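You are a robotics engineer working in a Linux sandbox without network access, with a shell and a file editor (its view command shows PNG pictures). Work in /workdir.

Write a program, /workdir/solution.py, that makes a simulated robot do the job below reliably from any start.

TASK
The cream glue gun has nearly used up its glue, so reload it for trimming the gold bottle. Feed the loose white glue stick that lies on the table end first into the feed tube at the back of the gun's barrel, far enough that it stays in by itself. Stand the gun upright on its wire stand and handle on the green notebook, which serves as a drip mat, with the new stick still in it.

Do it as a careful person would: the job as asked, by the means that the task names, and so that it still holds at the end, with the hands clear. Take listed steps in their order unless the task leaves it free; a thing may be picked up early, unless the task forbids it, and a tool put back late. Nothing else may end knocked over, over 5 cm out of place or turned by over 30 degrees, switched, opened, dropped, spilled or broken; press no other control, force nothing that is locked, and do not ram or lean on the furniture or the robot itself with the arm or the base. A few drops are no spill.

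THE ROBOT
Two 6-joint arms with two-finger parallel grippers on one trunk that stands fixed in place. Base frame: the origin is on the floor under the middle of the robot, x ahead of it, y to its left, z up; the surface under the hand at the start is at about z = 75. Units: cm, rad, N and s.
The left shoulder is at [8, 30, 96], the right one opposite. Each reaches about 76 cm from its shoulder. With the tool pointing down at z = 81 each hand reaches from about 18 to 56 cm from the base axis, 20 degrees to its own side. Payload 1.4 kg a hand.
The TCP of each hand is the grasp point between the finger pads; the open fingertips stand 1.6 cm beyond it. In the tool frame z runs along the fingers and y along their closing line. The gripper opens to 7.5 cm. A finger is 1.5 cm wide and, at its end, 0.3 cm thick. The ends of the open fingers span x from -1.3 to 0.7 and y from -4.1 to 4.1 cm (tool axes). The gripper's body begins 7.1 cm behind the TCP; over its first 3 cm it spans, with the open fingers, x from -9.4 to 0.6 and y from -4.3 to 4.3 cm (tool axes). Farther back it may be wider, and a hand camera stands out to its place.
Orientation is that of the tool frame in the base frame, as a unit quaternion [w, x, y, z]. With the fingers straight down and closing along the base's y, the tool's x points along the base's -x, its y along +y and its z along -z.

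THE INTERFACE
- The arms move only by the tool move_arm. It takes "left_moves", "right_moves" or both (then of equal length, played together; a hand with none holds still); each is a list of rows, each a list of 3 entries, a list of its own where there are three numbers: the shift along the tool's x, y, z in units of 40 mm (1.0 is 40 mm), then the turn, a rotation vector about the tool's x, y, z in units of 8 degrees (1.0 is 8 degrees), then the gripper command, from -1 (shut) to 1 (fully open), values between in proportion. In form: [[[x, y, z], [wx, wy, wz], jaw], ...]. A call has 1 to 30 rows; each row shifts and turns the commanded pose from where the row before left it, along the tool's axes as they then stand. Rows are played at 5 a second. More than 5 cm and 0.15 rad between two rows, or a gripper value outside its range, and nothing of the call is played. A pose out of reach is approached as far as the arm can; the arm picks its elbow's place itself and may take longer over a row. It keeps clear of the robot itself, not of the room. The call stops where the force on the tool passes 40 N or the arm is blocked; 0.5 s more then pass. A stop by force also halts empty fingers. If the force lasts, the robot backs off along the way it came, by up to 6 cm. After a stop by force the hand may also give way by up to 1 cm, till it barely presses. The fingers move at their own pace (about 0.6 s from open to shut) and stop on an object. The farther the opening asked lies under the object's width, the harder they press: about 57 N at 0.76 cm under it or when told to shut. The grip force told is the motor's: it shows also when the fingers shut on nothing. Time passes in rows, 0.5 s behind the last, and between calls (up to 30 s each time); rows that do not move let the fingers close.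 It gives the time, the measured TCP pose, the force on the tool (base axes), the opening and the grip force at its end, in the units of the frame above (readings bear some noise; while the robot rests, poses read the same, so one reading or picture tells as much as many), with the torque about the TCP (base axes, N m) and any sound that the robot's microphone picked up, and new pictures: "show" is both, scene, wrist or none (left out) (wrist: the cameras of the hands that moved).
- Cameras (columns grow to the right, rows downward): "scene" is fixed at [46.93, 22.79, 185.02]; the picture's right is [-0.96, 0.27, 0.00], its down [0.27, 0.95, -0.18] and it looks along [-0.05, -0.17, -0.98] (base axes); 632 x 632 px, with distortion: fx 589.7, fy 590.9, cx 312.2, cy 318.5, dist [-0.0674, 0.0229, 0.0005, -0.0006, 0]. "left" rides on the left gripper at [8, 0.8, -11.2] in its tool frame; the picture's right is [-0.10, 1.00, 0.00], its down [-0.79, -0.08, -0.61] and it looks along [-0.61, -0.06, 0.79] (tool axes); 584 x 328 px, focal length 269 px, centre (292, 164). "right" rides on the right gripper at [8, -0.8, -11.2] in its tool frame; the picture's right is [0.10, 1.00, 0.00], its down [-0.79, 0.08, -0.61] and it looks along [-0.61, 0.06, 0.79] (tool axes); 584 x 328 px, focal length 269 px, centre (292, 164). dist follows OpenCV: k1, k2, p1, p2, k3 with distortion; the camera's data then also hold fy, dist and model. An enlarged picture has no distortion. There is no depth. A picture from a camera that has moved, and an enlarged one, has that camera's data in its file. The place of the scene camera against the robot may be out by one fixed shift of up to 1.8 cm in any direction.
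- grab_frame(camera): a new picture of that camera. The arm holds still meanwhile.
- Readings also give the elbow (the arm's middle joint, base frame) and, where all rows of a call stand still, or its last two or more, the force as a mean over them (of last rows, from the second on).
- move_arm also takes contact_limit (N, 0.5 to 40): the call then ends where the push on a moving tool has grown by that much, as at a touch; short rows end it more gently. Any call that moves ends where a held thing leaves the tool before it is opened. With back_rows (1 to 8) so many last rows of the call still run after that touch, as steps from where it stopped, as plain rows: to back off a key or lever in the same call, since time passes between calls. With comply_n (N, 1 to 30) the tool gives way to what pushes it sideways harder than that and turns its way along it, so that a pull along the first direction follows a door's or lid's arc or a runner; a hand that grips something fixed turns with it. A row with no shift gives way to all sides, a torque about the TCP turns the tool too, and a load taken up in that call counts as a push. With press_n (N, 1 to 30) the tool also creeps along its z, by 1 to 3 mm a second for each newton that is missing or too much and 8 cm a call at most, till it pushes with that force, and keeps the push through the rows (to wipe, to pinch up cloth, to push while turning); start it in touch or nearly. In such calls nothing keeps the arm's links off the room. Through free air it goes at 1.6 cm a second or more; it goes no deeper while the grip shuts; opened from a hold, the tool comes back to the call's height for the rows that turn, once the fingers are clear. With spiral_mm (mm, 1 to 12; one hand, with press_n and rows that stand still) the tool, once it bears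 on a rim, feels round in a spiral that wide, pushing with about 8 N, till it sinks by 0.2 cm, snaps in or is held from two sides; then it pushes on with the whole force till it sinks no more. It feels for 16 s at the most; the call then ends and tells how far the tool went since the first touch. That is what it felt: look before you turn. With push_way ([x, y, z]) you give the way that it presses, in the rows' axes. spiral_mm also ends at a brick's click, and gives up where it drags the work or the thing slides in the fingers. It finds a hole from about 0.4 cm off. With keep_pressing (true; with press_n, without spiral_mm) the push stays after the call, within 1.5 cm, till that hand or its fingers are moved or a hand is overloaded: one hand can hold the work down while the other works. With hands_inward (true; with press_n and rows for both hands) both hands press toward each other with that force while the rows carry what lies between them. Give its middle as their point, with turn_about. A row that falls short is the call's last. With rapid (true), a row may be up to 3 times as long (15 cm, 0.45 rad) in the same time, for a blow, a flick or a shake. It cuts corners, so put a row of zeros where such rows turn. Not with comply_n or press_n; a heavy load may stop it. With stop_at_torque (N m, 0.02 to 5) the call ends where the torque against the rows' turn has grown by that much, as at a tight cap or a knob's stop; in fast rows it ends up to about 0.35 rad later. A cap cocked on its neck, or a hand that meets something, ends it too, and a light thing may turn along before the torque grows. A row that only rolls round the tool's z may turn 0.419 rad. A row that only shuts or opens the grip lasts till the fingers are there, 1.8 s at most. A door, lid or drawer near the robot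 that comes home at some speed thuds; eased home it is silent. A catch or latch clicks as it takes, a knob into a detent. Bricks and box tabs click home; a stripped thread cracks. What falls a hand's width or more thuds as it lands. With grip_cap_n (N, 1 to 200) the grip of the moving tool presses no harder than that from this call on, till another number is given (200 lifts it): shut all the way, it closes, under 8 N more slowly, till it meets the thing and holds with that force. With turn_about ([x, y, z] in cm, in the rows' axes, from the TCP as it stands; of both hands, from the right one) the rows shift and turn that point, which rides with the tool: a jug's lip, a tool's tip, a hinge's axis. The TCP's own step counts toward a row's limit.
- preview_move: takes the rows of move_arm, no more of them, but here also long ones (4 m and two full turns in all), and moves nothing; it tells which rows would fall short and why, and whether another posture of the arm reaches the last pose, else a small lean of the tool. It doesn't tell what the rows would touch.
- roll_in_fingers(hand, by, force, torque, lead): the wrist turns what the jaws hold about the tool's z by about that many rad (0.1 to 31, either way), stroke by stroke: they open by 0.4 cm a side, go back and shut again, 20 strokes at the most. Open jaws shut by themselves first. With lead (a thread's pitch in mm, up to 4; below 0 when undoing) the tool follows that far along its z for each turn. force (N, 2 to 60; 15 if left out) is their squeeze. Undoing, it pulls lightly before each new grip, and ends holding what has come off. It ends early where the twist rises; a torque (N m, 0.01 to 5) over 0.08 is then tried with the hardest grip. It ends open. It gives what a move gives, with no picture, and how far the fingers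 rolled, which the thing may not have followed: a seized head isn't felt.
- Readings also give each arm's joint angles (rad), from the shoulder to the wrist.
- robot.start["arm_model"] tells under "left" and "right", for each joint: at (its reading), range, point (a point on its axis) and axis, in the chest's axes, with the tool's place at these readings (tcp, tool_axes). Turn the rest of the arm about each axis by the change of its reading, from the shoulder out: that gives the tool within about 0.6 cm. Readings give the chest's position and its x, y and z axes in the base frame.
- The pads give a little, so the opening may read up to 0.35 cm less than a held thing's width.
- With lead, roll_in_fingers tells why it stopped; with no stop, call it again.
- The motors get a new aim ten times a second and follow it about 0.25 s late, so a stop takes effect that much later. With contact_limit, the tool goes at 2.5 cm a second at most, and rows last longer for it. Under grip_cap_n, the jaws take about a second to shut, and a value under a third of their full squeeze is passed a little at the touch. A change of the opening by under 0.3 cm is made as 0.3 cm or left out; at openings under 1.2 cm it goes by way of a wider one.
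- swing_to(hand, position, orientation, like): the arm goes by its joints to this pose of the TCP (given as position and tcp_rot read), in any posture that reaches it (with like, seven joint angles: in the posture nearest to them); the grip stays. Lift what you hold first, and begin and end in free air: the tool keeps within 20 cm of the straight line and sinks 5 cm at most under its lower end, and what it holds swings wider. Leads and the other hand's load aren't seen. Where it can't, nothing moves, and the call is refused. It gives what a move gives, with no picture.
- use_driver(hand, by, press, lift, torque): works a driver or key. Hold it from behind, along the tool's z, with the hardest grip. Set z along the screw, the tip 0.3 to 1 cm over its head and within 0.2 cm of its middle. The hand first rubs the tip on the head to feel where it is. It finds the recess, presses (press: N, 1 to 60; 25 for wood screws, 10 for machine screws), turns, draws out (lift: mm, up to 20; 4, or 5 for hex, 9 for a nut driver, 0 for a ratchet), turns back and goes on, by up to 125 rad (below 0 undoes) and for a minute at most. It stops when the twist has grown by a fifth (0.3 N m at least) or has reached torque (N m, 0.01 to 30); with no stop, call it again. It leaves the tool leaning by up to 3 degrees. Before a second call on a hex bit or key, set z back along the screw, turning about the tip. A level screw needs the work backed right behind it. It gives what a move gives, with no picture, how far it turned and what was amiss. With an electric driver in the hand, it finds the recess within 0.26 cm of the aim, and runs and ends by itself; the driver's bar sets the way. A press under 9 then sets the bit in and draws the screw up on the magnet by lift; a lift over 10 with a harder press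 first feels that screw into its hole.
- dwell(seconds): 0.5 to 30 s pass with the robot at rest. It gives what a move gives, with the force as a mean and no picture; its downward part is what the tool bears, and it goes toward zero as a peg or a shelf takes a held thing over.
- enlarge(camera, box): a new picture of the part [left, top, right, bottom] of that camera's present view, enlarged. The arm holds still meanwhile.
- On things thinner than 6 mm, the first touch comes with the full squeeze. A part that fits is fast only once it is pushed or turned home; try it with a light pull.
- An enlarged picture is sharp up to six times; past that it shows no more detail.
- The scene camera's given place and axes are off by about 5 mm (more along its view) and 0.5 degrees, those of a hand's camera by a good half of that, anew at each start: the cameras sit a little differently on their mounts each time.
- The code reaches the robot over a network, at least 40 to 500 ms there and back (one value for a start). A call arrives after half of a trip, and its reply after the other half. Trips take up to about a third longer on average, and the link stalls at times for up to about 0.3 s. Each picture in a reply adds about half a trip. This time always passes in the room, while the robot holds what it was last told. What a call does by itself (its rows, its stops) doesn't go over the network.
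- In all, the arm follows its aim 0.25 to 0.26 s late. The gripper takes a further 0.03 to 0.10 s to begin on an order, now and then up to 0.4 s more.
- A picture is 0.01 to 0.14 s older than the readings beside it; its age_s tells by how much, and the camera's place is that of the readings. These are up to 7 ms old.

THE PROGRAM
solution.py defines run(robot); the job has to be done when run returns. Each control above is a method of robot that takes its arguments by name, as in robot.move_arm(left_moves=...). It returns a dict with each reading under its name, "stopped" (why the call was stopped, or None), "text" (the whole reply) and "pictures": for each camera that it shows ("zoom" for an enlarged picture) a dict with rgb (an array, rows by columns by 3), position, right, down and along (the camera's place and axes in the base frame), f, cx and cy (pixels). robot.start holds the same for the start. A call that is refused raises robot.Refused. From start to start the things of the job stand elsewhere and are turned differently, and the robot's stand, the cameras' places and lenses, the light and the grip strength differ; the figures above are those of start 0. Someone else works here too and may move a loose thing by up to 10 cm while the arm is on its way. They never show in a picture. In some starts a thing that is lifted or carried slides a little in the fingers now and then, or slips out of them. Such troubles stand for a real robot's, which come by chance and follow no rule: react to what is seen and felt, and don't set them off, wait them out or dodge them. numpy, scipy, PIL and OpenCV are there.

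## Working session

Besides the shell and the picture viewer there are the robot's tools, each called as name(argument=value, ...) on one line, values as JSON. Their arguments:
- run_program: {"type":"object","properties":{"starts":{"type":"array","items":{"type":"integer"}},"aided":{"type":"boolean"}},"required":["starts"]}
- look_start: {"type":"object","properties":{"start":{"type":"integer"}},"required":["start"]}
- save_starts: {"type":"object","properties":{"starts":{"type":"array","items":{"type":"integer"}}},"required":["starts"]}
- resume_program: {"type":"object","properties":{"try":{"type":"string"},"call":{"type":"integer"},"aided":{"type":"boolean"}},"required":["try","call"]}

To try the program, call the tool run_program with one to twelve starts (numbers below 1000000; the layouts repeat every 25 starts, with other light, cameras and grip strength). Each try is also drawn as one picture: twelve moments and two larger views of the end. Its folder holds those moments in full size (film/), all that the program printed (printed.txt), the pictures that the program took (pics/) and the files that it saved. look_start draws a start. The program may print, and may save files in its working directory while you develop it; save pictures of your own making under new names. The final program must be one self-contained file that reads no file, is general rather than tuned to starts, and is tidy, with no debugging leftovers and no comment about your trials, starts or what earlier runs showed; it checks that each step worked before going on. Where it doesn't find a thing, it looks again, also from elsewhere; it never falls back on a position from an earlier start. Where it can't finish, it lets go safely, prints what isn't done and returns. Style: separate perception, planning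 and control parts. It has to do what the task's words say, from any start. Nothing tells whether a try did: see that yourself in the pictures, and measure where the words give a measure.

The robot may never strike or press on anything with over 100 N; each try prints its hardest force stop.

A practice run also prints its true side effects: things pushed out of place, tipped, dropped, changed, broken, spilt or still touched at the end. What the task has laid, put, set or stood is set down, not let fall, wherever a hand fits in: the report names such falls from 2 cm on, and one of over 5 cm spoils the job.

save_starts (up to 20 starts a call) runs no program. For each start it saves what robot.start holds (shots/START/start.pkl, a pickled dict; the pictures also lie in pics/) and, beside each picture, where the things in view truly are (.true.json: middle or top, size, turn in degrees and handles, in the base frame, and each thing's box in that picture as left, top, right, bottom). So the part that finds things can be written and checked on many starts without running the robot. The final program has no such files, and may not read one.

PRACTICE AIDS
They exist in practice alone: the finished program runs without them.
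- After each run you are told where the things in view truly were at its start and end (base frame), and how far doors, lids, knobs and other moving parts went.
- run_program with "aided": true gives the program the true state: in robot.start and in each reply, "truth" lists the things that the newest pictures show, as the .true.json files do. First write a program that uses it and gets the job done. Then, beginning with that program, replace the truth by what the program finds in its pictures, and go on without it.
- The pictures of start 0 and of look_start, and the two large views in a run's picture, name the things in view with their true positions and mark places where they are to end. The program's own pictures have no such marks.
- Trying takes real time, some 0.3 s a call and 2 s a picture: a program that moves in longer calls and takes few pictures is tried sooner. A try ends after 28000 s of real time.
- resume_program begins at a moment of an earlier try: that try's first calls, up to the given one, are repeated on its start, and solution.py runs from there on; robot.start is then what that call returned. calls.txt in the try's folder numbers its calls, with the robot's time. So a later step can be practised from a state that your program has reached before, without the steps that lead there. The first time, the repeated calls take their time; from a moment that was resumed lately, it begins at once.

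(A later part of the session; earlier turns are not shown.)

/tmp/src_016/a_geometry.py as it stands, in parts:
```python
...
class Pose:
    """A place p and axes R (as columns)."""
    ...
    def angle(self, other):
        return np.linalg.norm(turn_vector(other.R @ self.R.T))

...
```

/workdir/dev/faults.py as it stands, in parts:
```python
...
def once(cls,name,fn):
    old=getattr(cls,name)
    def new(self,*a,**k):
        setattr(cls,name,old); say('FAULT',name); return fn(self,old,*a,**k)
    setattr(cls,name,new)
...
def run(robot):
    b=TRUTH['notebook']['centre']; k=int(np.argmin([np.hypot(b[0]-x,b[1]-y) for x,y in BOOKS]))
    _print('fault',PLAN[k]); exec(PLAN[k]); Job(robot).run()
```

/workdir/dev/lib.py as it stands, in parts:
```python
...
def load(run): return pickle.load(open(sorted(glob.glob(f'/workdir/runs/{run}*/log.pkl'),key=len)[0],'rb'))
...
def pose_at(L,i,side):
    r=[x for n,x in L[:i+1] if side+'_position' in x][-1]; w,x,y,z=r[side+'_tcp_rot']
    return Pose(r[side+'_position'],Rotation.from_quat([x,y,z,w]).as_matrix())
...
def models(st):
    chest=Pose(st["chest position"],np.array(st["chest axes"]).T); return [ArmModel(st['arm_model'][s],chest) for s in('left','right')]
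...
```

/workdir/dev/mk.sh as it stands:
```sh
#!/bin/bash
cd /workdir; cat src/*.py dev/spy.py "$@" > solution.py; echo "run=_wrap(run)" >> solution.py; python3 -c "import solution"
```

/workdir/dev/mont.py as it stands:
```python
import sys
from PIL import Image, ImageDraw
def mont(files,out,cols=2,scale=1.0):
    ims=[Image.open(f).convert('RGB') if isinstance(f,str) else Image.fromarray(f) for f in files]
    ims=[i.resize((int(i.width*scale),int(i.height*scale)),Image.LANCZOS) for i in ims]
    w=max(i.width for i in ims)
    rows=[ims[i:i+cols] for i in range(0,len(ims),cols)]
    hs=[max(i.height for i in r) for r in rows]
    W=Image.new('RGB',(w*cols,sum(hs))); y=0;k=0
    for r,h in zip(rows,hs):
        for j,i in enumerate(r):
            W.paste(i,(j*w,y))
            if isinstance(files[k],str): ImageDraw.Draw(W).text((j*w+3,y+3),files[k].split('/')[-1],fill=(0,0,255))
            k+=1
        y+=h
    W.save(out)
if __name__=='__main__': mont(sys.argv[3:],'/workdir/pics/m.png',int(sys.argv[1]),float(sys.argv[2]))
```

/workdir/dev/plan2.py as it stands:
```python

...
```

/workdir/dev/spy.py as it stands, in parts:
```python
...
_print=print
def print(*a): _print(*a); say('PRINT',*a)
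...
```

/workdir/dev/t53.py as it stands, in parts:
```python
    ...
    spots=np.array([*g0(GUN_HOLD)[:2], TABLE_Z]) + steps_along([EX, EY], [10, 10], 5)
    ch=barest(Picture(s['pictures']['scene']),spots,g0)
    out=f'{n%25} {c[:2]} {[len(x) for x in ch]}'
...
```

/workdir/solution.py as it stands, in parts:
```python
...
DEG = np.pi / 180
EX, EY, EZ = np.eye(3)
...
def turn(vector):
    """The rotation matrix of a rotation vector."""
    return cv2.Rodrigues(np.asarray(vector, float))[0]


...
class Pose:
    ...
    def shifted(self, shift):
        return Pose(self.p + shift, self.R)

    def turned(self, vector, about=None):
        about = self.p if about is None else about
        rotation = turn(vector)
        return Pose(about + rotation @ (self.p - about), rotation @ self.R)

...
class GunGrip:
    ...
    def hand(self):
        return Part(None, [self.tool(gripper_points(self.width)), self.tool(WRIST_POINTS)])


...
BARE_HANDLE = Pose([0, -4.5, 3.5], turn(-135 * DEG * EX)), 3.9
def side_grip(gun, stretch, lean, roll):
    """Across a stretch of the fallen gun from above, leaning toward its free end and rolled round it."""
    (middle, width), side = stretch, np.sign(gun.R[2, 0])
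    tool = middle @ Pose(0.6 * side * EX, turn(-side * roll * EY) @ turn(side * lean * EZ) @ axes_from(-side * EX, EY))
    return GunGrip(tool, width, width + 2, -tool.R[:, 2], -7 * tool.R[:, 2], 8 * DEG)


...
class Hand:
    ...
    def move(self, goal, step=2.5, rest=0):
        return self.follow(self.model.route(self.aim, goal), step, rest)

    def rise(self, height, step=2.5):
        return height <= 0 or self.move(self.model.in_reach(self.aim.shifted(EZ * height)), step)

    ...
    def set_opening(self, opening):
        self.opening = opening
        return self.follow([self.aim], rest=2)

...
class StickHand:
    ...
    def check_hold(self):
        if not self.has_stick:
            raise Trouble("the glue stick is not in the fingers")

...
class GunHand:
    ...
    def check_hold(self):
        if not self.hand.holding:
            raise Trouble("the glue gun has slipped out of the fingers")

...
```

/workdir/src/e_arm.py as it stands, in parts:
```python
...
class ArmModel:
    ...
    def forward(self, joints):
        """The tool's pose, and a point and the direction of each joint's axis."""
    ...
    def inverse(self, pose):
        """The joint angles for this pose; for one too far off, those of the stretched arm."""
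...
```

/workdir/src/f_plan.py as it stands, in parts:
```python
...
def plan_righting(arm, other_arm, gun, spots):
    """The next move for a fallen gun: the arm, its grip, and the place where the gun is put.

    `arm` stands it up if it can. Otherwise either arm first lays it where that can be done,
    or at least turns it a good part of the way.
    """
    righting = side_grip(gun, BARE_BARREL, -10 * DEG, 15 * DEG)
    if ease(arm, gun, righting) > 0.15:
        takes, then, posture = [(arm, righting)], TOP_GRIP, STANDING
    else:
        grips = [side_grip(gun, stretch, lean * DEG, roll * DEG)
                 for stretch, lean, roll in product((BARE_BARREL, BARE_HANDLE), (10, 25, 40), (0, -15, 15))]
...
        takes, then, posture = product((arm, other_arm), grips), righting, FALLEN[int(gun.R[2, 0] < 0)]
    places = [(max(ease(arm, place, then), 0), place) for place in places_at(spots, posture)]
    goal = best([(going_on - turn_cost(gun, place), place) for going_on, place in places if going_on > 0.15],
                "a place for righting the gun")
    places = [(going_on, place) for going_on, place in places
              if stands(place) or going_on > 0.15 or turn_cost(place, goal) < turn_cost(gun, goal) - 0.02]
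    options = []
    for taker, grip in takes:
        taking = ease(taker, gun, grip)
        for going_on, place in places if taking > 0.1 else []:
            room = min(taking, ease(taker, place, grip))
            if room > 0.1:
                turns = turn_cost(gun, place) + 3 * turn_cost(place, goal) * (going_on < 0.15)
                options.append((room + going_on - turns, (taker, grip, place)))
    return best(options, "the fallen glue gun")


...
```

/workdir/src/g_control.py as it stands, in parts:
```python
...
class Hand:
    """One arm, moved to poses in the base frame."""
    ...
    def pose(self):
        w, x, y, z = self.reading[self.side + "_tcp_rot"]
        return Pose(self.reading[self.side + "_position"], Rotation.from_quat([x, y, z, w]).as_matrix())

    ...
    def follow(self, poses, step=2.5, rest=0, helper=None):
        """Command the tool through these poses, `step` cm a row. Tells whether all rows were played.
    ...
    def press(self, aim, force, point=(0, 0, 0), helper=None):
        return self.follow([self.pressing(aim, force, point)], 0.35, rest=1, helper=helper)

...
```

```bash
cd /workdir; export OMP_NUM_THREADS=1; python3 - <<'E'
def sub(f,a,b):
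    s=open(f).read(); assert s.count(a)==1,(f,a,s.count(a)); open(f,'w').write(s.replace(a,b))
sub('src/f_plan.py','''(10, 25, 40), (0, -15, 15))]
''','''(10, 25, 40), (0, -15, 15))]
        grips.append(side_grip(gun, BARE_HANDLE, 40 * DEG, 28 * DEG))     # reaches farthest
''')
open('dev/plan2.py','w').write('''
def tip_over(s,yaw,ahead):
    s.hand.rise(4,2)
    s.hand.move(s.hand.aim.turned(EZ*yaw*DEG).shifted([ahead,0,0]),1.5)
    s.hand.move(s.hand.aim.turned(turn(EZ*yaw*DEG)@EY*0.7,s.hand.aim.p-5*EZ).shifted(-1.5*EZ),1.5)
    s.hand.set_opening(7.5); s.hand.move(s.hand.aim.shifted(-7*s.hand.aim.R[:,2]),1.5); s.hand.rise(6); s.hand.set_opening(0); s.check_hold()
def f_tip(yaw,ahead): once(GunHand,'lift',lambda s,old:tip_over(s,yaw,ahead))
PLAN={4:'f_tip(15,0)',6:'f_tip(25,0)',9:'f_tip(20,1)',8:'f_tip(0,0)'}
''')
E
cd dev; (python3 t53.py 0 > /tmp/a0 & python3 t53.py 1 > /tmp/a1; wait; cat /tmp/a0 /tmp/a1 | sort -n | grep "62.0"); cd ..; sh dev/mk.sh dev/faults.py dev/plan2.py
```

```text
4 [62.0, -7.3] [5, 5, 9, 11] || s0 -24: L0 -10,-8/80 up || s1 7: R0 -10,12/70 L0 -10,12/40 up || s1 25: R0 -10,12/70 L0 -10,12/40 up
6 [62.0, -7.3] [5, 8, 10, 12] || s0 8: L0 -10,2/10 L0 -10,-8/80 up || s1 -18: R0 -10,12/70 L0 -10,12/40 up || s1 -9: R0 -10,12/70 L0 -10,12/40 up
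9 [62.0, -7.3] [5, 5, 10, 12] || s0 -2: L0 -10,-8/80 up || s1 18: R0 -10,12/70 L0 -10,12/40 up || s1 17: R0 -10,12/70 L0 -10,12/40 up
14 [62.0, -7.3] [5, 5, 10, 12] || s0 9: L0 -10,2/10 L0 -10,-8/80 up || s1 -7: R0 -10,12/70 L0 -10,12/40 up || s1 21: R0 -10,12/70 L0 -10,12/40 up
15 [62.0, -2.3] [5, 8, 10, 13] || s0 -11: L0 -10,-8/80 up || s1 15: R0 -10,7/70 L0 -10,7/40 up || s1 -1: R0 -10,7/70 L0 -10,7/40 up
18 [62.0, -7.3] [5, 5, 10, 12] || s0 14: L0 -10,2/10 L0 -10,-8/80 up || s1 11: R0 -10,12/70 L0 -10,12/40 up || s1 11: R0 -10,12/70 L0 -10,12/40 up
24 [62.0, -7.3] [5, 6, 10, 12] || s0 6: L0 -10,-8/80 up || s1 -24: R0 -10,12/70 L0 -10,12/40 up || s1 21: R0 -10,12/70 L0 -10,12/40 up
```

run_program(starts=[54,56,58,59], aided=true)

```text
start 54: the program ran to its end; ended at 930 s after 747 calls; force stops 0; side effects: glue gun tipped; glue gun was dropped, not set down; glue gun was let fall 5 cm into its place; picture: runs/050_start54/film.png
truly, at the start (base frame, cm): glue stick middle [55.0, -27.0, 75.5], turned 0.0 degrees; glue gun feed tube top [62.0, -6.2, 84.9], turned 0.0 degrees; glue gun middle [62.0, -7.3, 81.4], turned -90.0 degrees; notebook middle [65.1, 27.7, 75.6], turned -46.0 degrees; heat switch middle [60.3, -9.5, 82.0], slid to 0.0 (shut 0.0, open 0.6); glue gun trigger middle [62.0, -8.4, 79.4], slid to -0.0 (shut 0.0, open 1.4); wooden gift tag middle [69.5, -39.0, 75.1], turned -78.0 degrees; red satin ribbon middle [75.0, -26.6, 75.2], its own corners [[63.4, -25.2, 75.0], [63.7, -28.9, 75.0], [86.4, -27.5, 75.7], [86.4, -24.2, 75.1]], 100% lying open; wire stand middle [62.0, -0.8, 76.0], turned to -0.0 degrees (shut 0.0, open 62.0); box lid middle [72.5, -51.0, 80.2], turned -84.0 degrees; gold rhinestone strip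 middle [76.4, -20.9, 75.1], its own corners [[65.1, -21.8, 75.1], [65.3, -23.2, 75.1], [87.9, -20.7, 75.1], [87.7, -19.2, 75.1]], 100% lying open; gift box middle [72.5, -51.0, 77.6], turned -84.0 degrees; silver rhinestone strip middle [75.2, 8.0, 75.1], its own corners [[64.6, 11.7, 75.1], [64.2, 10.2, 75.1], [86.1, 5.1, 75.1], [86.5, 6.6, 75.1]], 100% lying open; gold rosette middle [82.5, -31.0, 75.4], turned -80.0 degrees
truly, at the end (base frame, cm): glue stick middle [49.3, 15.1, 77.2], turned -93.0 degrees; glue gun feed tube top [44.0, 15.4, 77.0], turned 42.0 degrees; glue gun middle [43.0, 11.9, 76.7], turned -33.0 degrees; notebook middle [65.1, 27.7, 75.6], turned -46.0 degrees; wire stand middle [33.4, 12.6, 76.1], turned to 45.7 degrees (shut 0.0, open 62.0); glue gun trigger middle [42.9, 9.6, 76.6], slid to -0.0 (shut 0.0, open 1.4)
truly, parts that move: heat switch slides from 0 (shut) to 6 (open) mm: 0 at the start, 0 to 0 on the way, 0 at the end; glue gun trigger slides from 0 (shut) to 14 (open) mm: -0 at the start, -0 to -0 on the way, -0 at the end; wire stand turns from 0 (shut) to 62 (open) degrees: -0 at the start, -0 to 45.7 on the way, 45.7 at the end
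fault f_tip(15,0)
Trouble: the glue stick could not be picked up.
Trouble: the glue stick could not be picked up.
Trouble: the glue gun has slipped out of the fingers.
Trouble: the glue gun is nowhere to be seen.
Trouble: the glue gun is nowhere to be seen.
Trouble: the glue gun is nowhere to be seen.
Trouble: the glue gun is nowhere to be seen.
Trouble: the glue gun is nowhere to be seen.
Trouble: the glue gun is nowhere to be seen.
Trouble: the glue gun is nowhere to be seen.
Trouble: the glue gun is nowhere to be seen.
Not done: the gun was not seen to stand on the notebook.

start 56: the program ran to its end; ended at 546 s after 475 calls; force stops 0; side effects: none; picture: runs/050_start56/film.png
truly, at the start (base frame, cm): glue stick middle [55.0, -27.0, 75.5], turned 0.0 degrees; glue gun feed tube top [62.0, -6.2, 84.9], turned 0.0 degrees; glue gun middle [62.0, -7.3, 81.4], turned -90.0 degrees; notebook middle [60.3, 31.1, 75.6], turned 91.0 degrees; glue gun trigger middle [62.0, -8.4, 79.4], slid to -0.0 (shut 0.0, open 1.4); wooden gift tag middle [69.5, -39.0, 75.1], turned -78.0 degrees; red satin ribbon middle [75.0, -26.6, 75.2], its own corners [[63.4, -25.2, 75.0], [63.7, -28.9, 75.0], [86.4, -27.5, 75.7], [86.4, -24.2, 75.1]], 100% lying open; wire stand middle [62.0, -0.8, 76.0], turned to -0.0 degrees (shut 0.0, open 62.0); box lid middle [72.5, -51.0, 80.2], turned -84.0 degrees; gold rhinestone strip middle [76.4, -20.9, 75.1], its own corners [[65.1, -21.8, 75.1], [65.3, -23.2, 75.1], [87.9, -20.7, 75.1], [87.7, -19.2, 75.1]], 100% lying open; gift box middle [72.5, -51.0, 77.6], turned -84.0 degrees; silver rhinestone strip middle [75.2, 8.0, 75.1], its own corners [[64.6, 11.7, 75.1], [64.2, 10.2, 75.1], [86.1, 5.1, 75.1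], [86.5, 6.6, 75.1]], 100% lying open; gold rosette middle [82.5, -31.0, 75.4], turned -80.0 degrees
truly, at the end (base frame, cm): glue stick middle [63.7, 29.2, 88.8], turned 113.0 degrees; glue gun feed tube top [59.8, 31.3, 86.2], turned 62.0 degrees; glue gun middle [60.7, 30.8, 82.7], turned -28.0 degrees; notebook middle [60.3, 31.1, 75.6], turned 91.0 degrees; wire stand middle [55.0, 33.8, 77.3], turned to -0.0 degrees (shut 0.0, open 62.0); heat switch middle [61.9, 28.3, 83.3], slid to 0.0 (shut 0.0, open 0.6); glue gun trigger middle [61.8, 30.3, 80.7], slid to -0.0 (shut 0.0, open 1.4)
truly, parts that move: glue gun trigger slides from 0 (shut) to 14 (open) mm: -0 at the start, -0 to -0 on the way, -0 at the end; wire stand turns from 0 (shut) to 62 (open) degrees: -0 at the start, -0 to 0.8 on the way, -0 at the end; heat switch slides from 0 (shut) to 6 (open) mm: 0 at the start, 0 to 0 on the way, 0 at the end; dial turns from 0 (shut) to 355 (open) degrees: 0 at the start, 0 to 0 on the way, 0 at the end
fault f_tip(25,0)
Trouble: the glue gun has slipped out of the fingers.
Trouble: the glue gun has slipped out of the fingers.
Trouble: the glue gun has slipped out of the fingers.
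Trouble: the glue gun has slid in the fingers.
Done: the stick is 3.8 cm deep in the gun, which stands on the notebook.

start 58: the program ran to its end; ended at 173 s after 144 calls; force stops 0; side effects: none; picture: runs/050_start58/film.png
truly, at the start (base frame, cm): glue stick middle [50.0, -27.0, 75.5], turned 0.0 degrees; glue gun feed tube top [57.0, -6.2, 84.9], turned 0.0 degrees; glue gun middle [57.0, -7.3, 81.4], turned -90.0 degrees; notebook middle [56.6, 24.5, 75.6], turned -7.0 degrees; glue gun trigger middle [57.0, -8.4, 79.4], slid to -0.0 (shut 0.0, open 1.4); wooden gift tag middle [64.5, -39.0, 75.1], turned -78.0 degrees; red satin ribbon middle [70.0, -26.6, 75.2], its own corners [[58.4, -25.2, 75.0], [58.7, -28.9, 75.0], [81.4, -27.5, 75.7], [81.4, -24.2, 75.1]], 100% lying open; gold rhinestone strip middle [71.4, -20.9, 75.1], its own corners [[60.1, -21.8, 75.1], [60.3, -23.2, 75.1], [82.9, -20.7, 75.1], [82.7, -19.2, 75.1]], 100% lying open; box lid middle [67.5, -51.0, 80.2], turned -84.0 degrees; wire stand middle [57.0, -0.8, 76.0], turned to -0.0 degrees (shut 0.0, open 62.0); gift box middle [67.5, -51.0, 77.6], turned -84.0 degrees; silver rhinestone strip middle [70.2, 8.0, 75.1], its own corners [[59.6, 11.7, 75.1], [59.2, 10.2, 75.1], [81.1, 5.1, 75.1], [81.5, 6.6, 75.1]], 100% lying open; gold rosette middle [77.5, -31.0, 75.4], turned -80.0 degrees; silver rosette middle [80.0, -35.5, 75.4], turned -60.0 degrees; glue stick cup middle [66.5, -63.5, 78.0], turned -90.0 degrees
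truly, at the end (base frame, cm): glue stick middle [59.0, 20.5, 88.8], turned 87.0 degrees; glue gun feed tube top [57.2, 24.5, 86.2], turned 25.0 degrees; glue gun middle [57.7, 23.5, 82.7], turned -65.0 degrees; notebook middle [56.6, 24.5, 75.6], turned -7.0 degrees; wire stand middle [55.0, 29.4, 77.3], turned to 0.1 degrees (shut 0.0, open 62.0); heat switch middle [57.1, 20.8, 83.3], slid to 0.0 (shut 0.0, open 0.6); glue gun trigger middle [58.2, 22.5, 80.7], slid to -0.0 (shut 0.0, open 1.4); box lid middle [67.5, -51.0, 80.2], turned -84.0 degrees; wooden gift tag middle [64.5, -39.0, 75.1], turned -78.0 degrees
truly, parts that move: glue gun trigger slides from 0 (shut) to 14 (open) mm: -0 at the start, -0 to -0 on the way, -0 at the end; wire stand turns from 0 (shut) to 62 (open) degrees: -0 at the start, -0 to 0.6 on the way, 0.1 at the end; heat switch slides from 0 (shut) to 6 (open) mm: 0 at the start, 0 to 0 on the way, 0 at the end; dial turns from 0 (shut) to 355 (open) degrees: 0 at the start, 0 to 0 on the way, 0 at the end
fault f_tip(0,0)
Trouble: the glue gun has slipped out of the fingers.
Done: the stick is 3.9 cm deep in the gun, which stands on the notebook.

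start 59: the program ran to its end; ended at 1039 s after 832 calls; force stops 0; side effects: glue gun tipped; picture: runs/050_start59/film.png
truly, at the start (base frame, cm): glue stick middle [55.0, -27.0, 75.5], turned 0.0 degrees; glue gun feed tube top [62.0, -6.2, 84.9], turned 0.0 degrees; glue gun middle [62.0, -7.3, 81.4], turned -90.0 degrees; notebook middle [58.6, 32.6, 75.6], turned -39.0 degrees; glue gun trigger middle [62.0, -8.4, 79.4], slid to -0.0 (shut 0.0, open 1.4); wooden gift tag middle [69.5, -39.0, 75.1], turned -78.0 degrees; red satin ribbon middle [75.0, -26.6, 75.2], its own corners [[63.4, -25.2, 75.0], [63.7, -28.9, 75.0], [86.4, -27.5, 75.7], [86.4, -24.2, 75.1]], 100% lying open; wire stand middle [62.0, -0.8, 76.0], turned to -0.0 degrees (shut 0.0, open 62.0); box lid middle [72.5, -51.0, 80.2], turned -84.0 degrees; gold rhinestone strip middle [76.4, -20.9, 75.1], its own corners [[65.1, -21.8, 75.1], [65.3, -23.2, 75.1], [87.9, -20.7, 75.1], [87.7, -19.2, 75.1]], 100% lying open; gift box middle [72.5, -51.0, 77.6], turned -84.0 degrees; silver rhinestone strip middle [75.2, 8.0, 75.1], its own corners [[64.6, 11.7, 75.1], [64.2, 10.2, 75.1], [86.1, 5.1, 75.1], [86.5, 6.6, 75.1]], 100% lying open
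truly, at the end (base frame, cm): glue stick middle [56.4, 5.5, 76.5], turned 106.0 degrees; glue gun feed tube top [51.4, 4.1, 76.8], turned -172.0 degrees; glue gun middle [51.5, 0.5, 76.8], turned -16.0 degrees; notebook middle [58.6, 32.6, 75.6], turned -39.0 degrees
truly, parts that move: glue gun trigger slides from 0 (shut) to 14 (open) mm: -0 at the start, -0 to -0 on the way, -0 at the end; wire stand turns from 0 (shut) to 62 (open) degrees: -0 at the start, -0 to 47.5 on the way, 15.8 at the end; heat switch slides from 0 (shut) to 6 (open) mm: 0 at the start, 0 to 0 on the way, 0 at the end
fault f_tip(20,1)
Trouble: the glue gun has slipped out of the fingers.
Trouble: something holds the right hand back.
Trouble: the glue gun is not where it was.
Trouble: something holds the left hand back.
Trouble: the glue gun is not where it was.
Trouble: something holds the left hand back.
Trouble: something holds the left hand back.
Trouble: something holds the left hand back.
Trouble: the glue gun is not where it was.
Trouble: the glue gun is not where it was.
Trouble: the glue gun is not where it was.
Trouble: something holds the left hand back.
Trouble: something holds the left hand back.
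Not done: the gun was not seen to stand on the notebook.
```

```bash
cd /workdir; grep -h "PRINT\|pick failed\|down \|stick_at\|cord\|FAULT\|righting\|STOPPED" runs/050_start54/log.txt | head -64 | cut -c1-150; grep -h "righting\|FAULT\|lifted\|gripped\|rested" runs/050_start54/log.txt | cut -c1-150;  grep -h "gun_at" runs/050_start54/log.txt | sed -n 4,18p | cut -c1-150
```

```text
[11] stick_at scene 0.97 [ 54.98 -26.82  75.55] 0.27
[12] cord 0.0
[30] stick_at scene 0.97 [ 54.98 -26.82  75.55] 0.28
[31] cord 0.0
[35] stick_at right 0.38 [ 52.82 -29.97  75.56] -1.75
[35] pick failed 3.02
[40] stick_at scene 1.0 [ 48.67 -22.13  75.55] 2.62
[47] stick_at right 0.99 [ 48.68 -22.06  75.35] 0.09
[53] stick_at right 0.99 [ 48.68 -22.07  75.34] 0.1
[59] stick_at right 0.99 [ 48.7  -22.04  75.34] 0.15
[59] down -0.89 -0.11 8.49
[60] pick failed 0.0
[66] stick_at scene 1.0 [ 48.68 -22.14  75.55] 2.63
[73] stick_at right 0.99 [ 48.65 -22.06  75.35] 0.15
[79] stick_at right 0.99 [ 48.65 -22.07  75.34] 0.15
[85] stick_at right 0.99 [ 48.65 -22.08  75.33] 0.14
[85] down -0.82 -0.21 8.27
[86] pick failed 0.0
[92] stick_at scene 1.0 [ 48.68 -22.14  75.55] 2.63
[99] stick_at right 0.99 [ 48.67 -22.04  75.35] 0.16
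[105] stick_at right 0.99 [ 48.67 -22.05  75.34] 0.16
[111] stick_at right 0.99 [ 48.67 -22.05  75.31] 0.16
[111] down -0.87 -0.28 8.47
[112] pick failed 0.0
[115] PRINT Trouble: the glue stick could not be picked up.
[129] stick_at scene 1.0 [ 48.68 -22.13  75.55] 2.62
[148] stick_at scene 1.0 [ 48.68 -22.14  75.55] 2.63
[155] stick_at right 0.99 [ 48.65 -22.06  75.36] 0.12
[161] stick_at right 0.99 [ 48.65 -22.06  75.32] 0.13
[167] stick_at right 0.99 [ 48.65 -22.08  75.33] 0.14
[167] down -0.85 -0.07 8.2
[168] pick failed 0.0
[174] stick_at scene 1.0 [ 48.67 -22.13  75.55] 2.63
[181] stick_at right 0.99 [ 48.65 -21.99  75.37] 0.21
[187] stick_at right 0.99 [ 48.65 -22.    75.35] 0.22
[193] stick_at right 0.99 [ 48.65 -22.01  75.34] 0.2
[193] down -0.76 -0.22 8.1
[194] pick failed 0.0
[200] stick_at scene 1.0 [ 48.68 -22.14  75.55] 2.63
[207] stick_at right 0.99 [ 48.63 -22.05  75.34] 0.14
[213] stick_at right 0.99 [ 48.63 -22.05  75.32] 0.14
[219] stick_at right 0.99 [ 48.63 -22.05  75.32] 0.14
[219] down -0.8 -0.16 8.02
[220] pick failed 0.0
[226] stick_at scene 1.0 [ 48.67 -22.13  75.55] 2.63
[233] stick_at right 0.99 [ 48.67 -22.    75.34] 0.18
[239] stick_at right 0.99 [ 48.67 -22.01  75.32] 0.16
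[245] stick_at right 0.99 [ 48.66 -22.02  75.31] 0.15
[245] down -0.73 -0.24 8.44
[246] pick failed 0.0
[249] PRINT Trouble: the glue stick could not be picked up.
[263] stick_at scene 1.0 [ 48.68 -22.13  75.55] 2.62
[266] stick_at scene 1.0 [ 48.68 -22.13  75.55] 2.62
[269] stick_at right 0.99 [ 48.47 -22.02  75.27] 0.19
[271] stick_at right 0.99 [ 48.3  -22.06  75.26] 0.06
[274] stick_at right 0.99 [ 48.21 -22.18  75.14] -0.08
[274] down 0.1 0.01 0.49
[333] FAULT lift
[337] STOPPED stopped in row 3 (left hand): the arm was blocked (hand on something outside); the commanded pose is now the measured one
[340] PRINT Trouble: the glue gun has slipped out of the fingers.
[348] righting right [-0.6   8.33  7.19] [ 0.74 -0.45  0.5 ] [53.22 -6.04 77.2 ] 80.0 93.0
[388] righting left [-0.6   8.33  7.19] [ 0.95  0.02 -0.31] [53.1   3.21 75.  ] 30.0 0.0
[466] PRINT Trouble: the glue gun is nowhere to be seen.
[506] PRINT Trouble: the glue gun is nowhere to be seen.
[24] gripped 3.58
[144] gripped 3.5
[294] gripped 3.46
[333] FAULT lift
[348] righting right [-0.6   8.33  7.19] [ 0.74 -0.45  0.5 ] [53.22 -6.04 77.2 ] 80.0 93.0
[363] gripped 4.8
[366] lifted 4.8 4.78 ([61.6, -8.2, 84.4], 27.0, 93)
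[378] rested [0.47 0.26 0.33] ([52.5, 0.8, 77.0], 78.0, 90)
[388] righting left [-0.6   8.33  7.19] [ 0.95  0.02 -0.31] [53.1   3.21 75.  ] 30.0 0.0
[402] gripped 4.86
[405] lifted 4.86 4.86 ([50.8, 1.0, 83.8], 76.0, 91)
[420] rested [-4.32  1.57  0.53] ([48.1, 6.9, 81.9], 31.0, 5)
[347] gun_at 0.53 0.78 [61.28 -7.65 76.82] 29.5 92.52 ([61.4, -8.0, 76.8], 29.0, 91)
[387] gun_at 0.5 0.68 [52.13  1.02 76.87] 76.8 92.68 ([52.3, 0.6, 76.8], 76.0, 92)
[429] gun_at 0.34 0.06 [42.9  12.2  76.88] 56.55 92.73 ([43.0, 11.9, 76.7], 57.0, 85)
[430] gun_at 0.16 0.0 [37.63 17.06 81.49] -92.13 2.4 ([43.0, 11.9, 76.7], 57.0, 85)
[434] gun_at 0.34 0.06 [42.9  12.2  76.88] 56.57 92.73 ([43.0, 11.9, 76.7], 57.0, 85)
[435] gun_at 0.16 0.0 [37.46 17.05 81.47] -91.93 2.28 ([43.0, 11.9, 76.7], 57.0, 85)
[439] gun_at 0.32 0.04 [42.95 12.19 76.88] 56.1 92.78 ([43.0, 11.9, 76.7], 57.0, 85)
[440] gun_at 0.15 0.0 [40.09 15.5  81.4 ] -94.51 2.1 ([43.0, 11.9, 76.7], 57.0, 85)
[443] gun_at 0.18 0.01 [68.34 46.17 81.3 ] -63.05 3.44 ([43.0, 11.9, 76.7], 57.0, 85)
[444] gun_at 0.11 0.23 [58.56 11.04 81.41] -112.26 1.02 ([43.0, 11.9, 76.7], 57.0, 85)
[447] gun_at 0.26 0.0 [66.13 49.84 81.4 ] -53.35 0.77 ([43.0, 11.9, 76.7], 57.0, 85)
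[448] gun_at 0.13 0.0 [ 86.   -57.05  81.49] -129.81 5.34 ([43.0, 11.9, 76.7], 57.0, 85)
[451] gun_at 0.78 0.0 [55.72 12.28 81.28] -132.33 3.18 ([43.0, 11.9, 76.7], 57.0, 85)
[452] gun_at 0.2 0.0 [71.35 57.52 81.36] -60.2 2.54 ([43.0, 11.9, 76.7], 57.0, 85)
[456] gun_at 0.19 0.24 [ 67.08 -49.86  76.9 ] -149.51 92.89 ([43.0, 11.9, 76.7], 57.0, 85)
```

View /workdir/runs/050_start54/film.png

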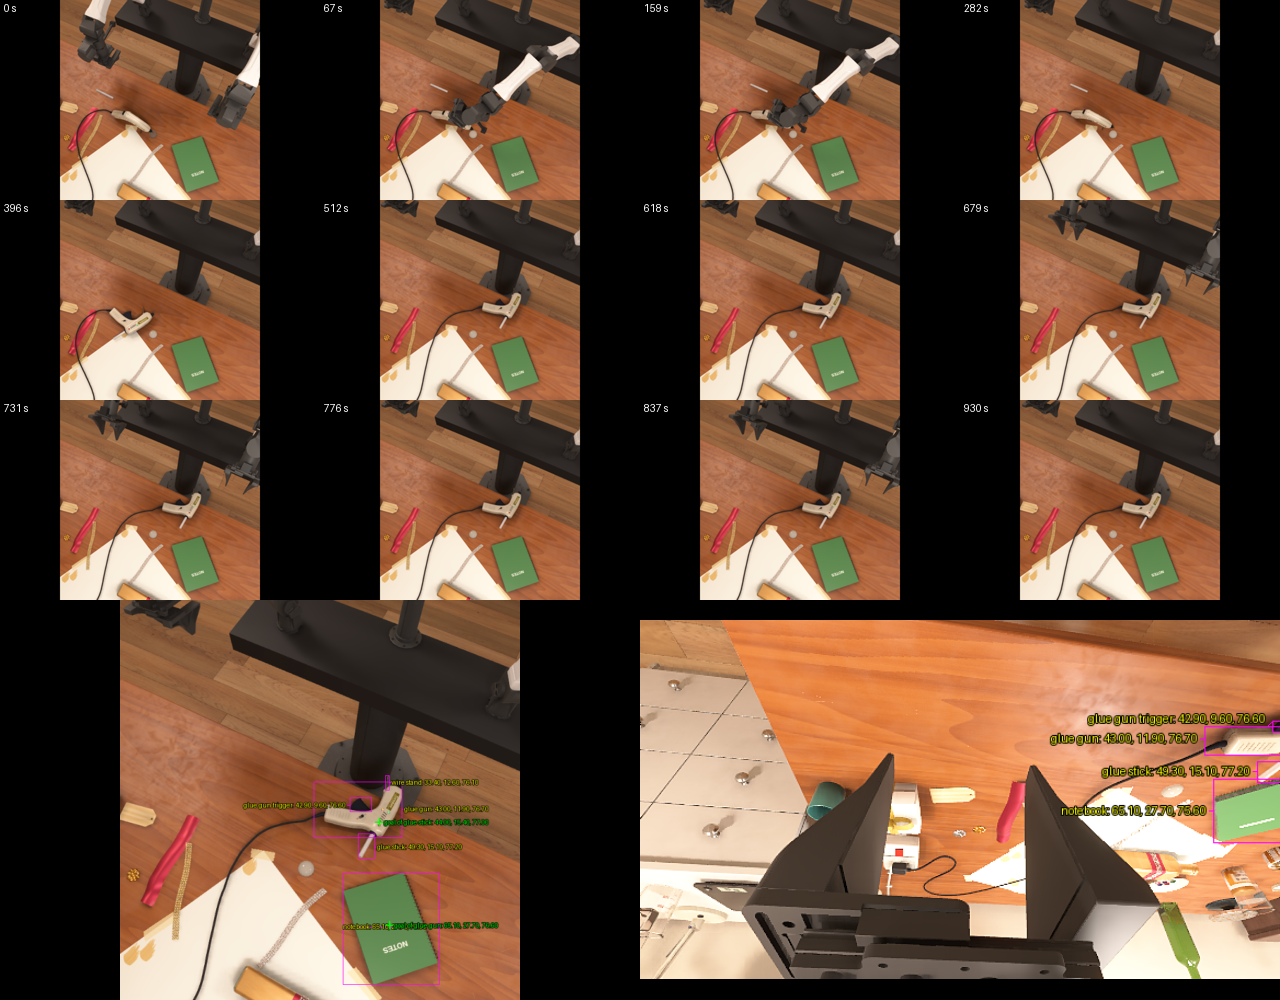

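```bash
cd /workdir; export OMP_NUM_THREADS=1; awk -F'[][]' '$2>=40 && $2<=61' runs/050_start54/log.txt | grep -v "rod\|stick_at" | cut -c1-260; echo; awk -F'[][]' '$2>=402 && $2<=429' runs/050_start54/log.txt | cut -c1-230; echo; grep -h "TEXT" runs/0[34]*/log.txt | grep -v "heard" | sed 's/^\[[0-9]*\] //; s/[0-9.]\+/N/g' | sed 's/approached as far as the arm can: rows\? [N, to-]*//' | sort | uniq -c | sort -rn | head -12 | cut -c1-200
```

```text
[42] TEXT right hand out of reach, approached as far as the arm can: row 4 (row 4: the arm would meet the other arm; short by 1.0 cm and 0.0 rad)
[43] TEXT right hand out of reach, approached as far as the arm can: row 1 (row 1: the arm would meet the other arm; short by 0.8 cm and 0.0 rad)
[44] TEXT right hand out of reach, approached as far as the arm can: row 1 (row 1: the arm would meet the other arm; short by 0.8 cm and 0.0 rad)
[45] TEXT right hand out of reach, approached as far as the arm can: row 1 (row 1: the arm would meet the other arm; short by 0.9 cm and 0.0 rad)
[46] TEXT right hand out of reach, approached as far as the arm can: row 1 (row 1: the arm would meet the other arm; short by 0.8 cm and 0.0 rad)
[48] TEXT right hand out of reach, approached as far as the arm can: row 1 (row 1: the arm would meet the other arm; short by 2.1 cm and 0.017 rad)
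[49] TEXT right hand out of reach, approached as far as the arm can: row 1 (row 1: the arm would meet the other arm; short by 0.9 cm and 0.0 rad)
[50] TEXT right hand out of reach, approached as far as the arm can: row 1 (row 1: the arm would meet the other arm; short by 0.8 cm and 0.0 rad)
[51] TEXT right hand out of reach, approached as far as the arm can: row 1 (row 1: the arm would meet the other arm; short by 0.9 cm and 0.0 rad)
[52] TEXT right hand out of reach, approached as far as the arm can: row 1 (row 1: the arm would meet the other arm; short by 0.9 cm and 0.0 rad)
[54] TEXT right hand out of reach, approached as far as the arm can: row 1 (row 1: the arm would meet the other arm; short by 0.9 cm and 0.0 rad)
[55] TEXT right hand out of reach, approached as far as the arm can: row 1 (row 1: the arm would meet the other arm; short by 0.9 cm and 0.0 rad)
[56] TEXT right hand out of reach, approached as far as the arm can: row 1 (row 1: the arm would meet the other arm; short by 0.9 cm and 0.0 rad)
[57] TEXT right hand out of reach, approached as far as the arm can: row 1 (row 1: the arm would meet the other arm; short by 0.9 cm and 0.0 rad)
[58] TEXT right hand out of reach, approached as far as the arm can: row 1 (row 1: the arm would meet the other arm; short by 0.7 cm and 0.0 rad)
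[59] down -0.89 -0.11 8.49
[60] pick failed 0.0

[402] gripped 4.86
[403] held_gun 0.47 [52.36  0.51 76.81] 76.5 92.27 [-57.18   2.94] ([52.5, 0.2, 76.8], 76.0, 92) ev 58.65
[405] lifted 4.86 4.86 ([50.8, 1.0, 83.8], 76.0, 91)
[406] TEXT left hand out of reach, approached as far as the arm can: row 2 (row 2: joint 4 at its end (1 is at the shoulder); short by 0.6 cm and 0.0 rad)
[409] held_gun 0.66 [48.    6.84 89.32] 26.11 16.26 [-11.27  11.41] ([48.5, 6.5, 89.6], 26.0, 16) ev 90.77
[413] held_gun 0.64 [52.19  4.89 84.8 ] 28.94 0.6 [ 0.59 -0.1 ] ([52.4, 4.5, 84.7], 29.0, 0) ev 106.25
[414] lower [ 0.02 -0.1   2.51] 0.88 ([52.1, 4.8, 83.8], 30.0, 1)
[415] lower [-0.13  0.04  2.11] 0.4 ([52.0, 4.9, 83.5], 29.0, 1)
[416] lower [-0.07 -0.01  1.27] 0.84 ([52.1, 4.8, 82.6], 29.0, 0)
[417] lower [-0.14  0.08  0.44] 0.83 ([52.0, 5.0, 81.8], 29.0, 0)
[418] lower [-0.19  0.11  0.04] 0.4 ([52.0, 5.0, 81.5], 30.0, 1)
[419] lower [-0.07  0.2   0.01] 0.03 ([52.1, 5.1, 81.5], 30.0, 1)
[420] rested [-4.32  1.57  0.53] ([48.1, 6.9, 81.9], 31.0, 5)
[421] held_gun 0.61 [47.73  7.27 81.75] 31.71 5.19 [-4.16  3.1 ] ([48.1, 6.9, 81.9], 31.0, 5) ev 91.7
[423] TEXT heard: thud, thud
[427] TEXT left hand out of reach, approached as far as the arm can: row 15 (row 15: joint 4 at its end (1 is at the shoulder); short by 1.3 cm and 0.035 rad)
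[429] gun_at 0.34 0.06 [42.9  12.2  76.88] 56.55 92.73 ([43.0, 11.9, 76.7], 57.0, 85)

      2 TEXT right hand out of reach, (row N: joint N at its end (N is at the shoulder); short by N cm and N rad)
      1 TEXT left hand out of reach, (row N: the arm is stretched; short by N cm and N rad)
      1 TEXT left hand out of reach, (row N: the arm can't take that pose from this posture; short by N cm and N rad)
      1 TEXT left hand out of reach, (row N: joint N at its end (N is at the shoulder); short by N cm and N rad)
```

```bash
cd /workdir/dev; export OMP_NUM_THREADS=1
cat > t55.py <<'E'
from lib import *
L=load('050_start54'); l,r=models(L[0][1])
print(l.limits.T)
for i in range(412,423):
    rep=L[i][1]
    if '_aim_left' not in rep: continue
    p=pose_at(L,i,'left'); a=Pose(*rep['_aim_left'])
    print(i,'read',np.array(rep['left_joint angles']),'inv',l.inverse(p),'aim',l.inverse(a),'aim-pose',a.p-p.p)
i=47
print('left',pose_at(L,i,'left').p,pose_at(L,i,'left').R[:,2],'right',pose_at(L,i,'right').p,pose_at(L,i,'right').R[:,2],pose_at(L,i,'right').R[:,0])
print(l.forward(l.inverse(pose_at(L,i,'left')))[1]); print(r.forward(r.inverse(pose_at(L,i,'right')))[1])
E
python3 t55.py; cd ..; grep -h "PRINT\|FAULT\|righting\|STOPPED\|lifted\|gripped\|rested\|TEXT\|gun_ahead" runs/050_start59/log.txt | head -48 | cut -c1-170
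```

```text
[[-2.58 -1.54  0.49 -1.54  0.03 -2.06]
 [ 3.02  2.06  3.05  1.54  3.11  2.06]]
412 read [ 0.78  0.77  0.    1.77 -0.18  2.74 -0.14] inv [ 0.78  0.77  1.77 -0.18  2.74 -0.14] aim [ 0.75  0.91  1.66 -0.6   2.77 -0.35] aim-pose [ 4.84 -1.84  0.97]
414 read [ 0.78  0.79  0.    1.75 -0.11  2.74 -0.08] inv [ 0.78  0.79  1.75 -0.11  2.74 -0.08] aim [ 0.75  0.92  1.65 -0.55  2.78 -0.3 ] aim-pose [ 4.91 -1.8   0.99]
415 read [ 0.78  0.79  0.    1.77 -0.15  2.74 -0.09] inv [ 0.78  0.79  1.77 -0.15  2.74 -0.09] aim [ 0.75  0.94  1.67 -0.61  2.78 -0.31] aim-pose [ 4.84 -1.66  0.61]
416 read [ 0.78  0.81  0.    1.77 -0.19  2.74 -0.1 ] inv [ 0.78  0.81  1.77 -0.18  2.74 -0.1 ] aim [ 0.75  0.96  1.65 -0.62  2.79 -0.32] aim-pose [ 4.95 -1.68  0.82]
417 read [ 0.78  0.84  0.    1.77 -0.2   2.74 -0.1 ] inv [ 0.78  0.84  1.78 -0.2   2.74 -0.1 ] aim [ 0.75  0.99  1.64 -0.63  2.79 -0.32] aim-pose [ 5.05 -1.72  0.84]
418 read [ 0.78  0.84  0.    1.77 -0.21  2.74 -0.08] inv [ 0.78  0.85  1.77 -0.21  2.74 -0.08] aim [ 0.75  1.01  1.63 -0.64  2.79 -0.32] aim-pose [ 5.2  -1.78  0.47]
419 read [ 0.78  0.86  0.    1.77 -0.24  2.77 -0.11] inv [ 0.78  0.86  1.77 -0.25  2.77 -0.11] aim [ 0.75  1.04  1.61 -0.65  2.79 -0.33] aim-pose [ 5.19 -1.88 -0.24]
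420 read [0.81 0.74 0.   1.84 0.11 2.72 0.13] inv [0.82 0.74 1.84 0.11 2.72 0.12] aim [ 0.78  0.87  1.78 -0.24  2.76 -0.11] aim-pose [ 4.13 -1.34 -0.99]
422 read [0.85 0.65 0.   1.87 0.43 2.63 0.31] inv [0.85 0.65 1.87 0.43 2.63 0.31] aim [0.82 0.75 1.84 0.11 2.7  0.13] aim-pose [ 4.14 -1.27 -1.37]
left [60.97 -5.56 85.87] [ 0.22 -0.89 -0.41] right [ 47.67 -22.02  84.85] [ 0.01 -0.46 -0.89] [ 0.04 -0.89  0.46]
[[  6.01  29.99  91.91]
 [  7.84  29.19  96.  ]
 [ 29.63  19.61 107.42]
 [ 51.96   9.81 100.96]
 [ 59.56   6.47  99.82]
 [ 58.22   4.28  95.19]]
[[  6.01 -30.01  91.91]
 [  7.82 -29.15  96.  ]
 [ 26.84 -20.12 111.92]
 [ 48.7   -9.75 104.77]
 [ 50.81  -8.75  96.72]
 [ 47.36 -12.05  94.4 ]]
[17] gun_ahead 0.56 [ 0.69 -0.29  0.21] [ 1.33 -3.25  1.66]
[19] gun_ahead 0.54 [ 0.03 -0.31  0.02] [1.21 0.84 0.42]
[25] gripped 3.48
[90] FAULT lift
[93] TEXT left hand out of reach, approached as far as the arm can: row 8 (row 8: the arm is stretched; short by 0.4 cm and 0.07 rad)
[97] PRINT Trouble: the glue gun has slipped out of the fingers.
[104] righting right [-0.6 -4.5  3.5] [0.68 0.2  0.71] [52.12 -1.83 77.2 ] 70.0 93.0
[108] gun_ahead 0.39 [-0.31  0.63 -1.45] [0.17 2.48 2.2 ]
[110] gun_ahead 0.31 [0.41 0.13 0.08] [-0.19  0.98 -0.06]
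[115] PRINT Trouble: something holds the right hand back.
[123] righting right [-0.6 -4.5  3.5] [0.68 0.2  0.71] [52.12 -1.83 77.2 ] 70.0 93.0
[127] gun_ahead 0.39 [-0.35  0.66 -1.39] [0.15 2.55 2.24]
[129] gun_ahead 0.28 [0.51 0.12 0.11] [-0.21  0.74 -0.13]
[129] PRINT Trouble: the glue gun is not where it was.
[137] righting right [-0.6 -4.5  3.5] [0.68 0.2  0.71] [52.12 -1.83 77.2 ] 70.0 93.0
[141] gun_ahead 0.39 [-0.35  0.67 -1.4 ] [0.04 2.7  2.19]
[144] gun_ahead 0.32 [0.48 0.13 0.07] [-0.22  0.87 -0.14]
[152] gripped 4.24
[155] lifted 4.24 4.21 ([65.2, -5.9, 82.3], 34.0, 97)
[167] rested [ 0.46 -0.05  1.05] ([53.1, 5.3, 77.0], 70.0, 93)
[177] righting left [-0.6   8.33  7.19] [ 0.98 -0.15  0.09] [53.24 -6.7  77.2 ] 80.0 93.0
[182] gun_ahead 0.44 [ 0.94 -0.18  0.56] [ 0.38 -0.28 -0.81]
[186] gun_ahead 0.4 [-0.22  0.14 -0.23] [0.14 0.35 0.23]
[194] gripped 4.64
[197] lifted 4.64 4.64 ([53.2, 5.8, 85.5], 67.0, 92)
[214] rested [-0.35 -0.01  0.06] ([52.0, 0.3, 76.9], 80.0, 92)
[217] TEXT left hand out of reach, approached as far as the arm can: row 1 (row 1: the arm can't take that pose from this posture; short by 0.0 cm and 0.052 rad)
[224] righting left [-0.6   8.33  7.19] [ 0.95  0.02 -0.31] [53.11  2.55 75.  ] 30.0 0.0
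[231] gun_ahead 0.42 [ 0.36  0.   -0.13] [-1.22  1.12 -1.74]
[237] gun_ahead 0.39 [-0.12 -0.16 -0.09] [ 0.35 -0.43 -0.13]
[241] PRINT Trouble: something holds the left hand back.
[249] righting left [-0.6   8.33  7.19] [ 0.95 -0.28 -0.13] [53.24 -6.7  77.2 ] 80.0 93.0
[254] gun_ahead 0.48 [ 0.99 -0.22  0.23] [ 0.49 -1.29 -0.89]
[257] gun_ahead 0.46 [-0.2  -0.03  0.04] [-0.26  0.17  0.  ]
[264] gripped 4.89
[267] lifted 4.89 4.89 ([51.0, -2.2, 83.3], 77.0, 90)
[282] rested [-0.05 -0.32  0.08] ([52.4, 0.3, 77.2], 81.0, 93)
[285] TEXT left hand out of reach, approached as far as the arm can: row 1 (row 1: the arm can't take that pose from this posture; short by 0.0 cm and 0.07 rad)
[292] righting left [-0.6   8.33  7.19] [ 0.98 -0.15  0.09] [53.24 -6.7  77.2 ] 80.0 93.0
[299] gun_ahead 0.29 [ 0.01 -0.31  0.76] [-0.45  1.76 -1.08]
[299] PRINT Trouble: the glue gun is not where it was.
[307] righting left [-0.6   8.33  7.19] [ 0.98 -0.15  0.09] [53.24 -6.7  77.2 ] 80.0 93.0
[314] gun_ahead 0.32 [ 0.12 -0.19  0.6 ] [-0.65  1.69 -0.91]
[319] gun_ahead 0.4 [ 0.58  0.07 -0.22] [ 0.91 -1.78  0.2 ]
[326] gripped 4.62
[329] lifted 4.62 4.62 ([48.7, 1.9, 82.7], 67.0, 91)
[343] rested [-0.09 -0.25 -0.16] ([52.4, 0.3, 77.1], 81.0, 94)
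[353] righting left [-0.6   8.33  7.19] [ 0.98 -0.15  0.09] [53.24 -6.7  77.2 ] 80.0 93.0
```

```bash
cd /workdir; export OMP_NUM_THREADS=1
cat > dev/probe2.py <<'E'

def run(robot):
    h=Hand(robot,'left')
    def rep(n,ideal):
        t=[l for l in h.reading['text'].split('\n') if 'reach' in l or 'commanded' in l]
        _print(n,'pose-ideal',h.pose.p-ideal.p,round(h.pose.angle(ideal),3),t)
    home=h.aim
    h.follow([home.shifted(5*EZ),home],rest=2); rep('plain',home)
    r=robot.preview_move(left_moves=[[[0,0,0],[0,0,0],1]]); _print({k:v for k,v in r.items() if k not in('pictures','truth')})
    far=home.shifted([27,0,8])
    h.follow([far,home],rest=1); rep('there and back',home)
    def swing(p):
        x,y,z,w=Rotation.from_matrix(p.R).as_quat(); t0=h.reading['time_s']
        h.reading=robot.swing_to(hand='left',position=p.p.tolist(),orientation=[w,x,y,z]); h.aim=p; _print('  dt',round(h.reading['time_s']-t0,2),h.reading['text'][:110].replace('\n',' | '))
    swing(home); rep('swing home',home)
    h.follow([home.shifted(5*EZ),home],rest=2); rep('plain',home)
    h.follow([far],rest=1); rep('far',far)
    h.aim=far; h.follow([home],rest=2); rep('back from ideal',home)
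    swing(home); rep('swing home',home)
    h.follow([far],rest=1); p=h.pose
    try: swing(p); rep('swing on spot',p)
    except robot.Refused as e: _print('refused',e)
    h.follow([home],rest=2); rep('back',home)
E
sh dev/mk.sh dev/probe2.py; sed -n '404,409p' runs/050_start54/calls.txt | cut -c1-200
```

```text
404 468.5 s move_arm
405 470.1 s move_arm
406 471.2 s move_arm
407 476.6 s move_arm
408 478.6 s move_arm
409 478.8 s enlarge
```

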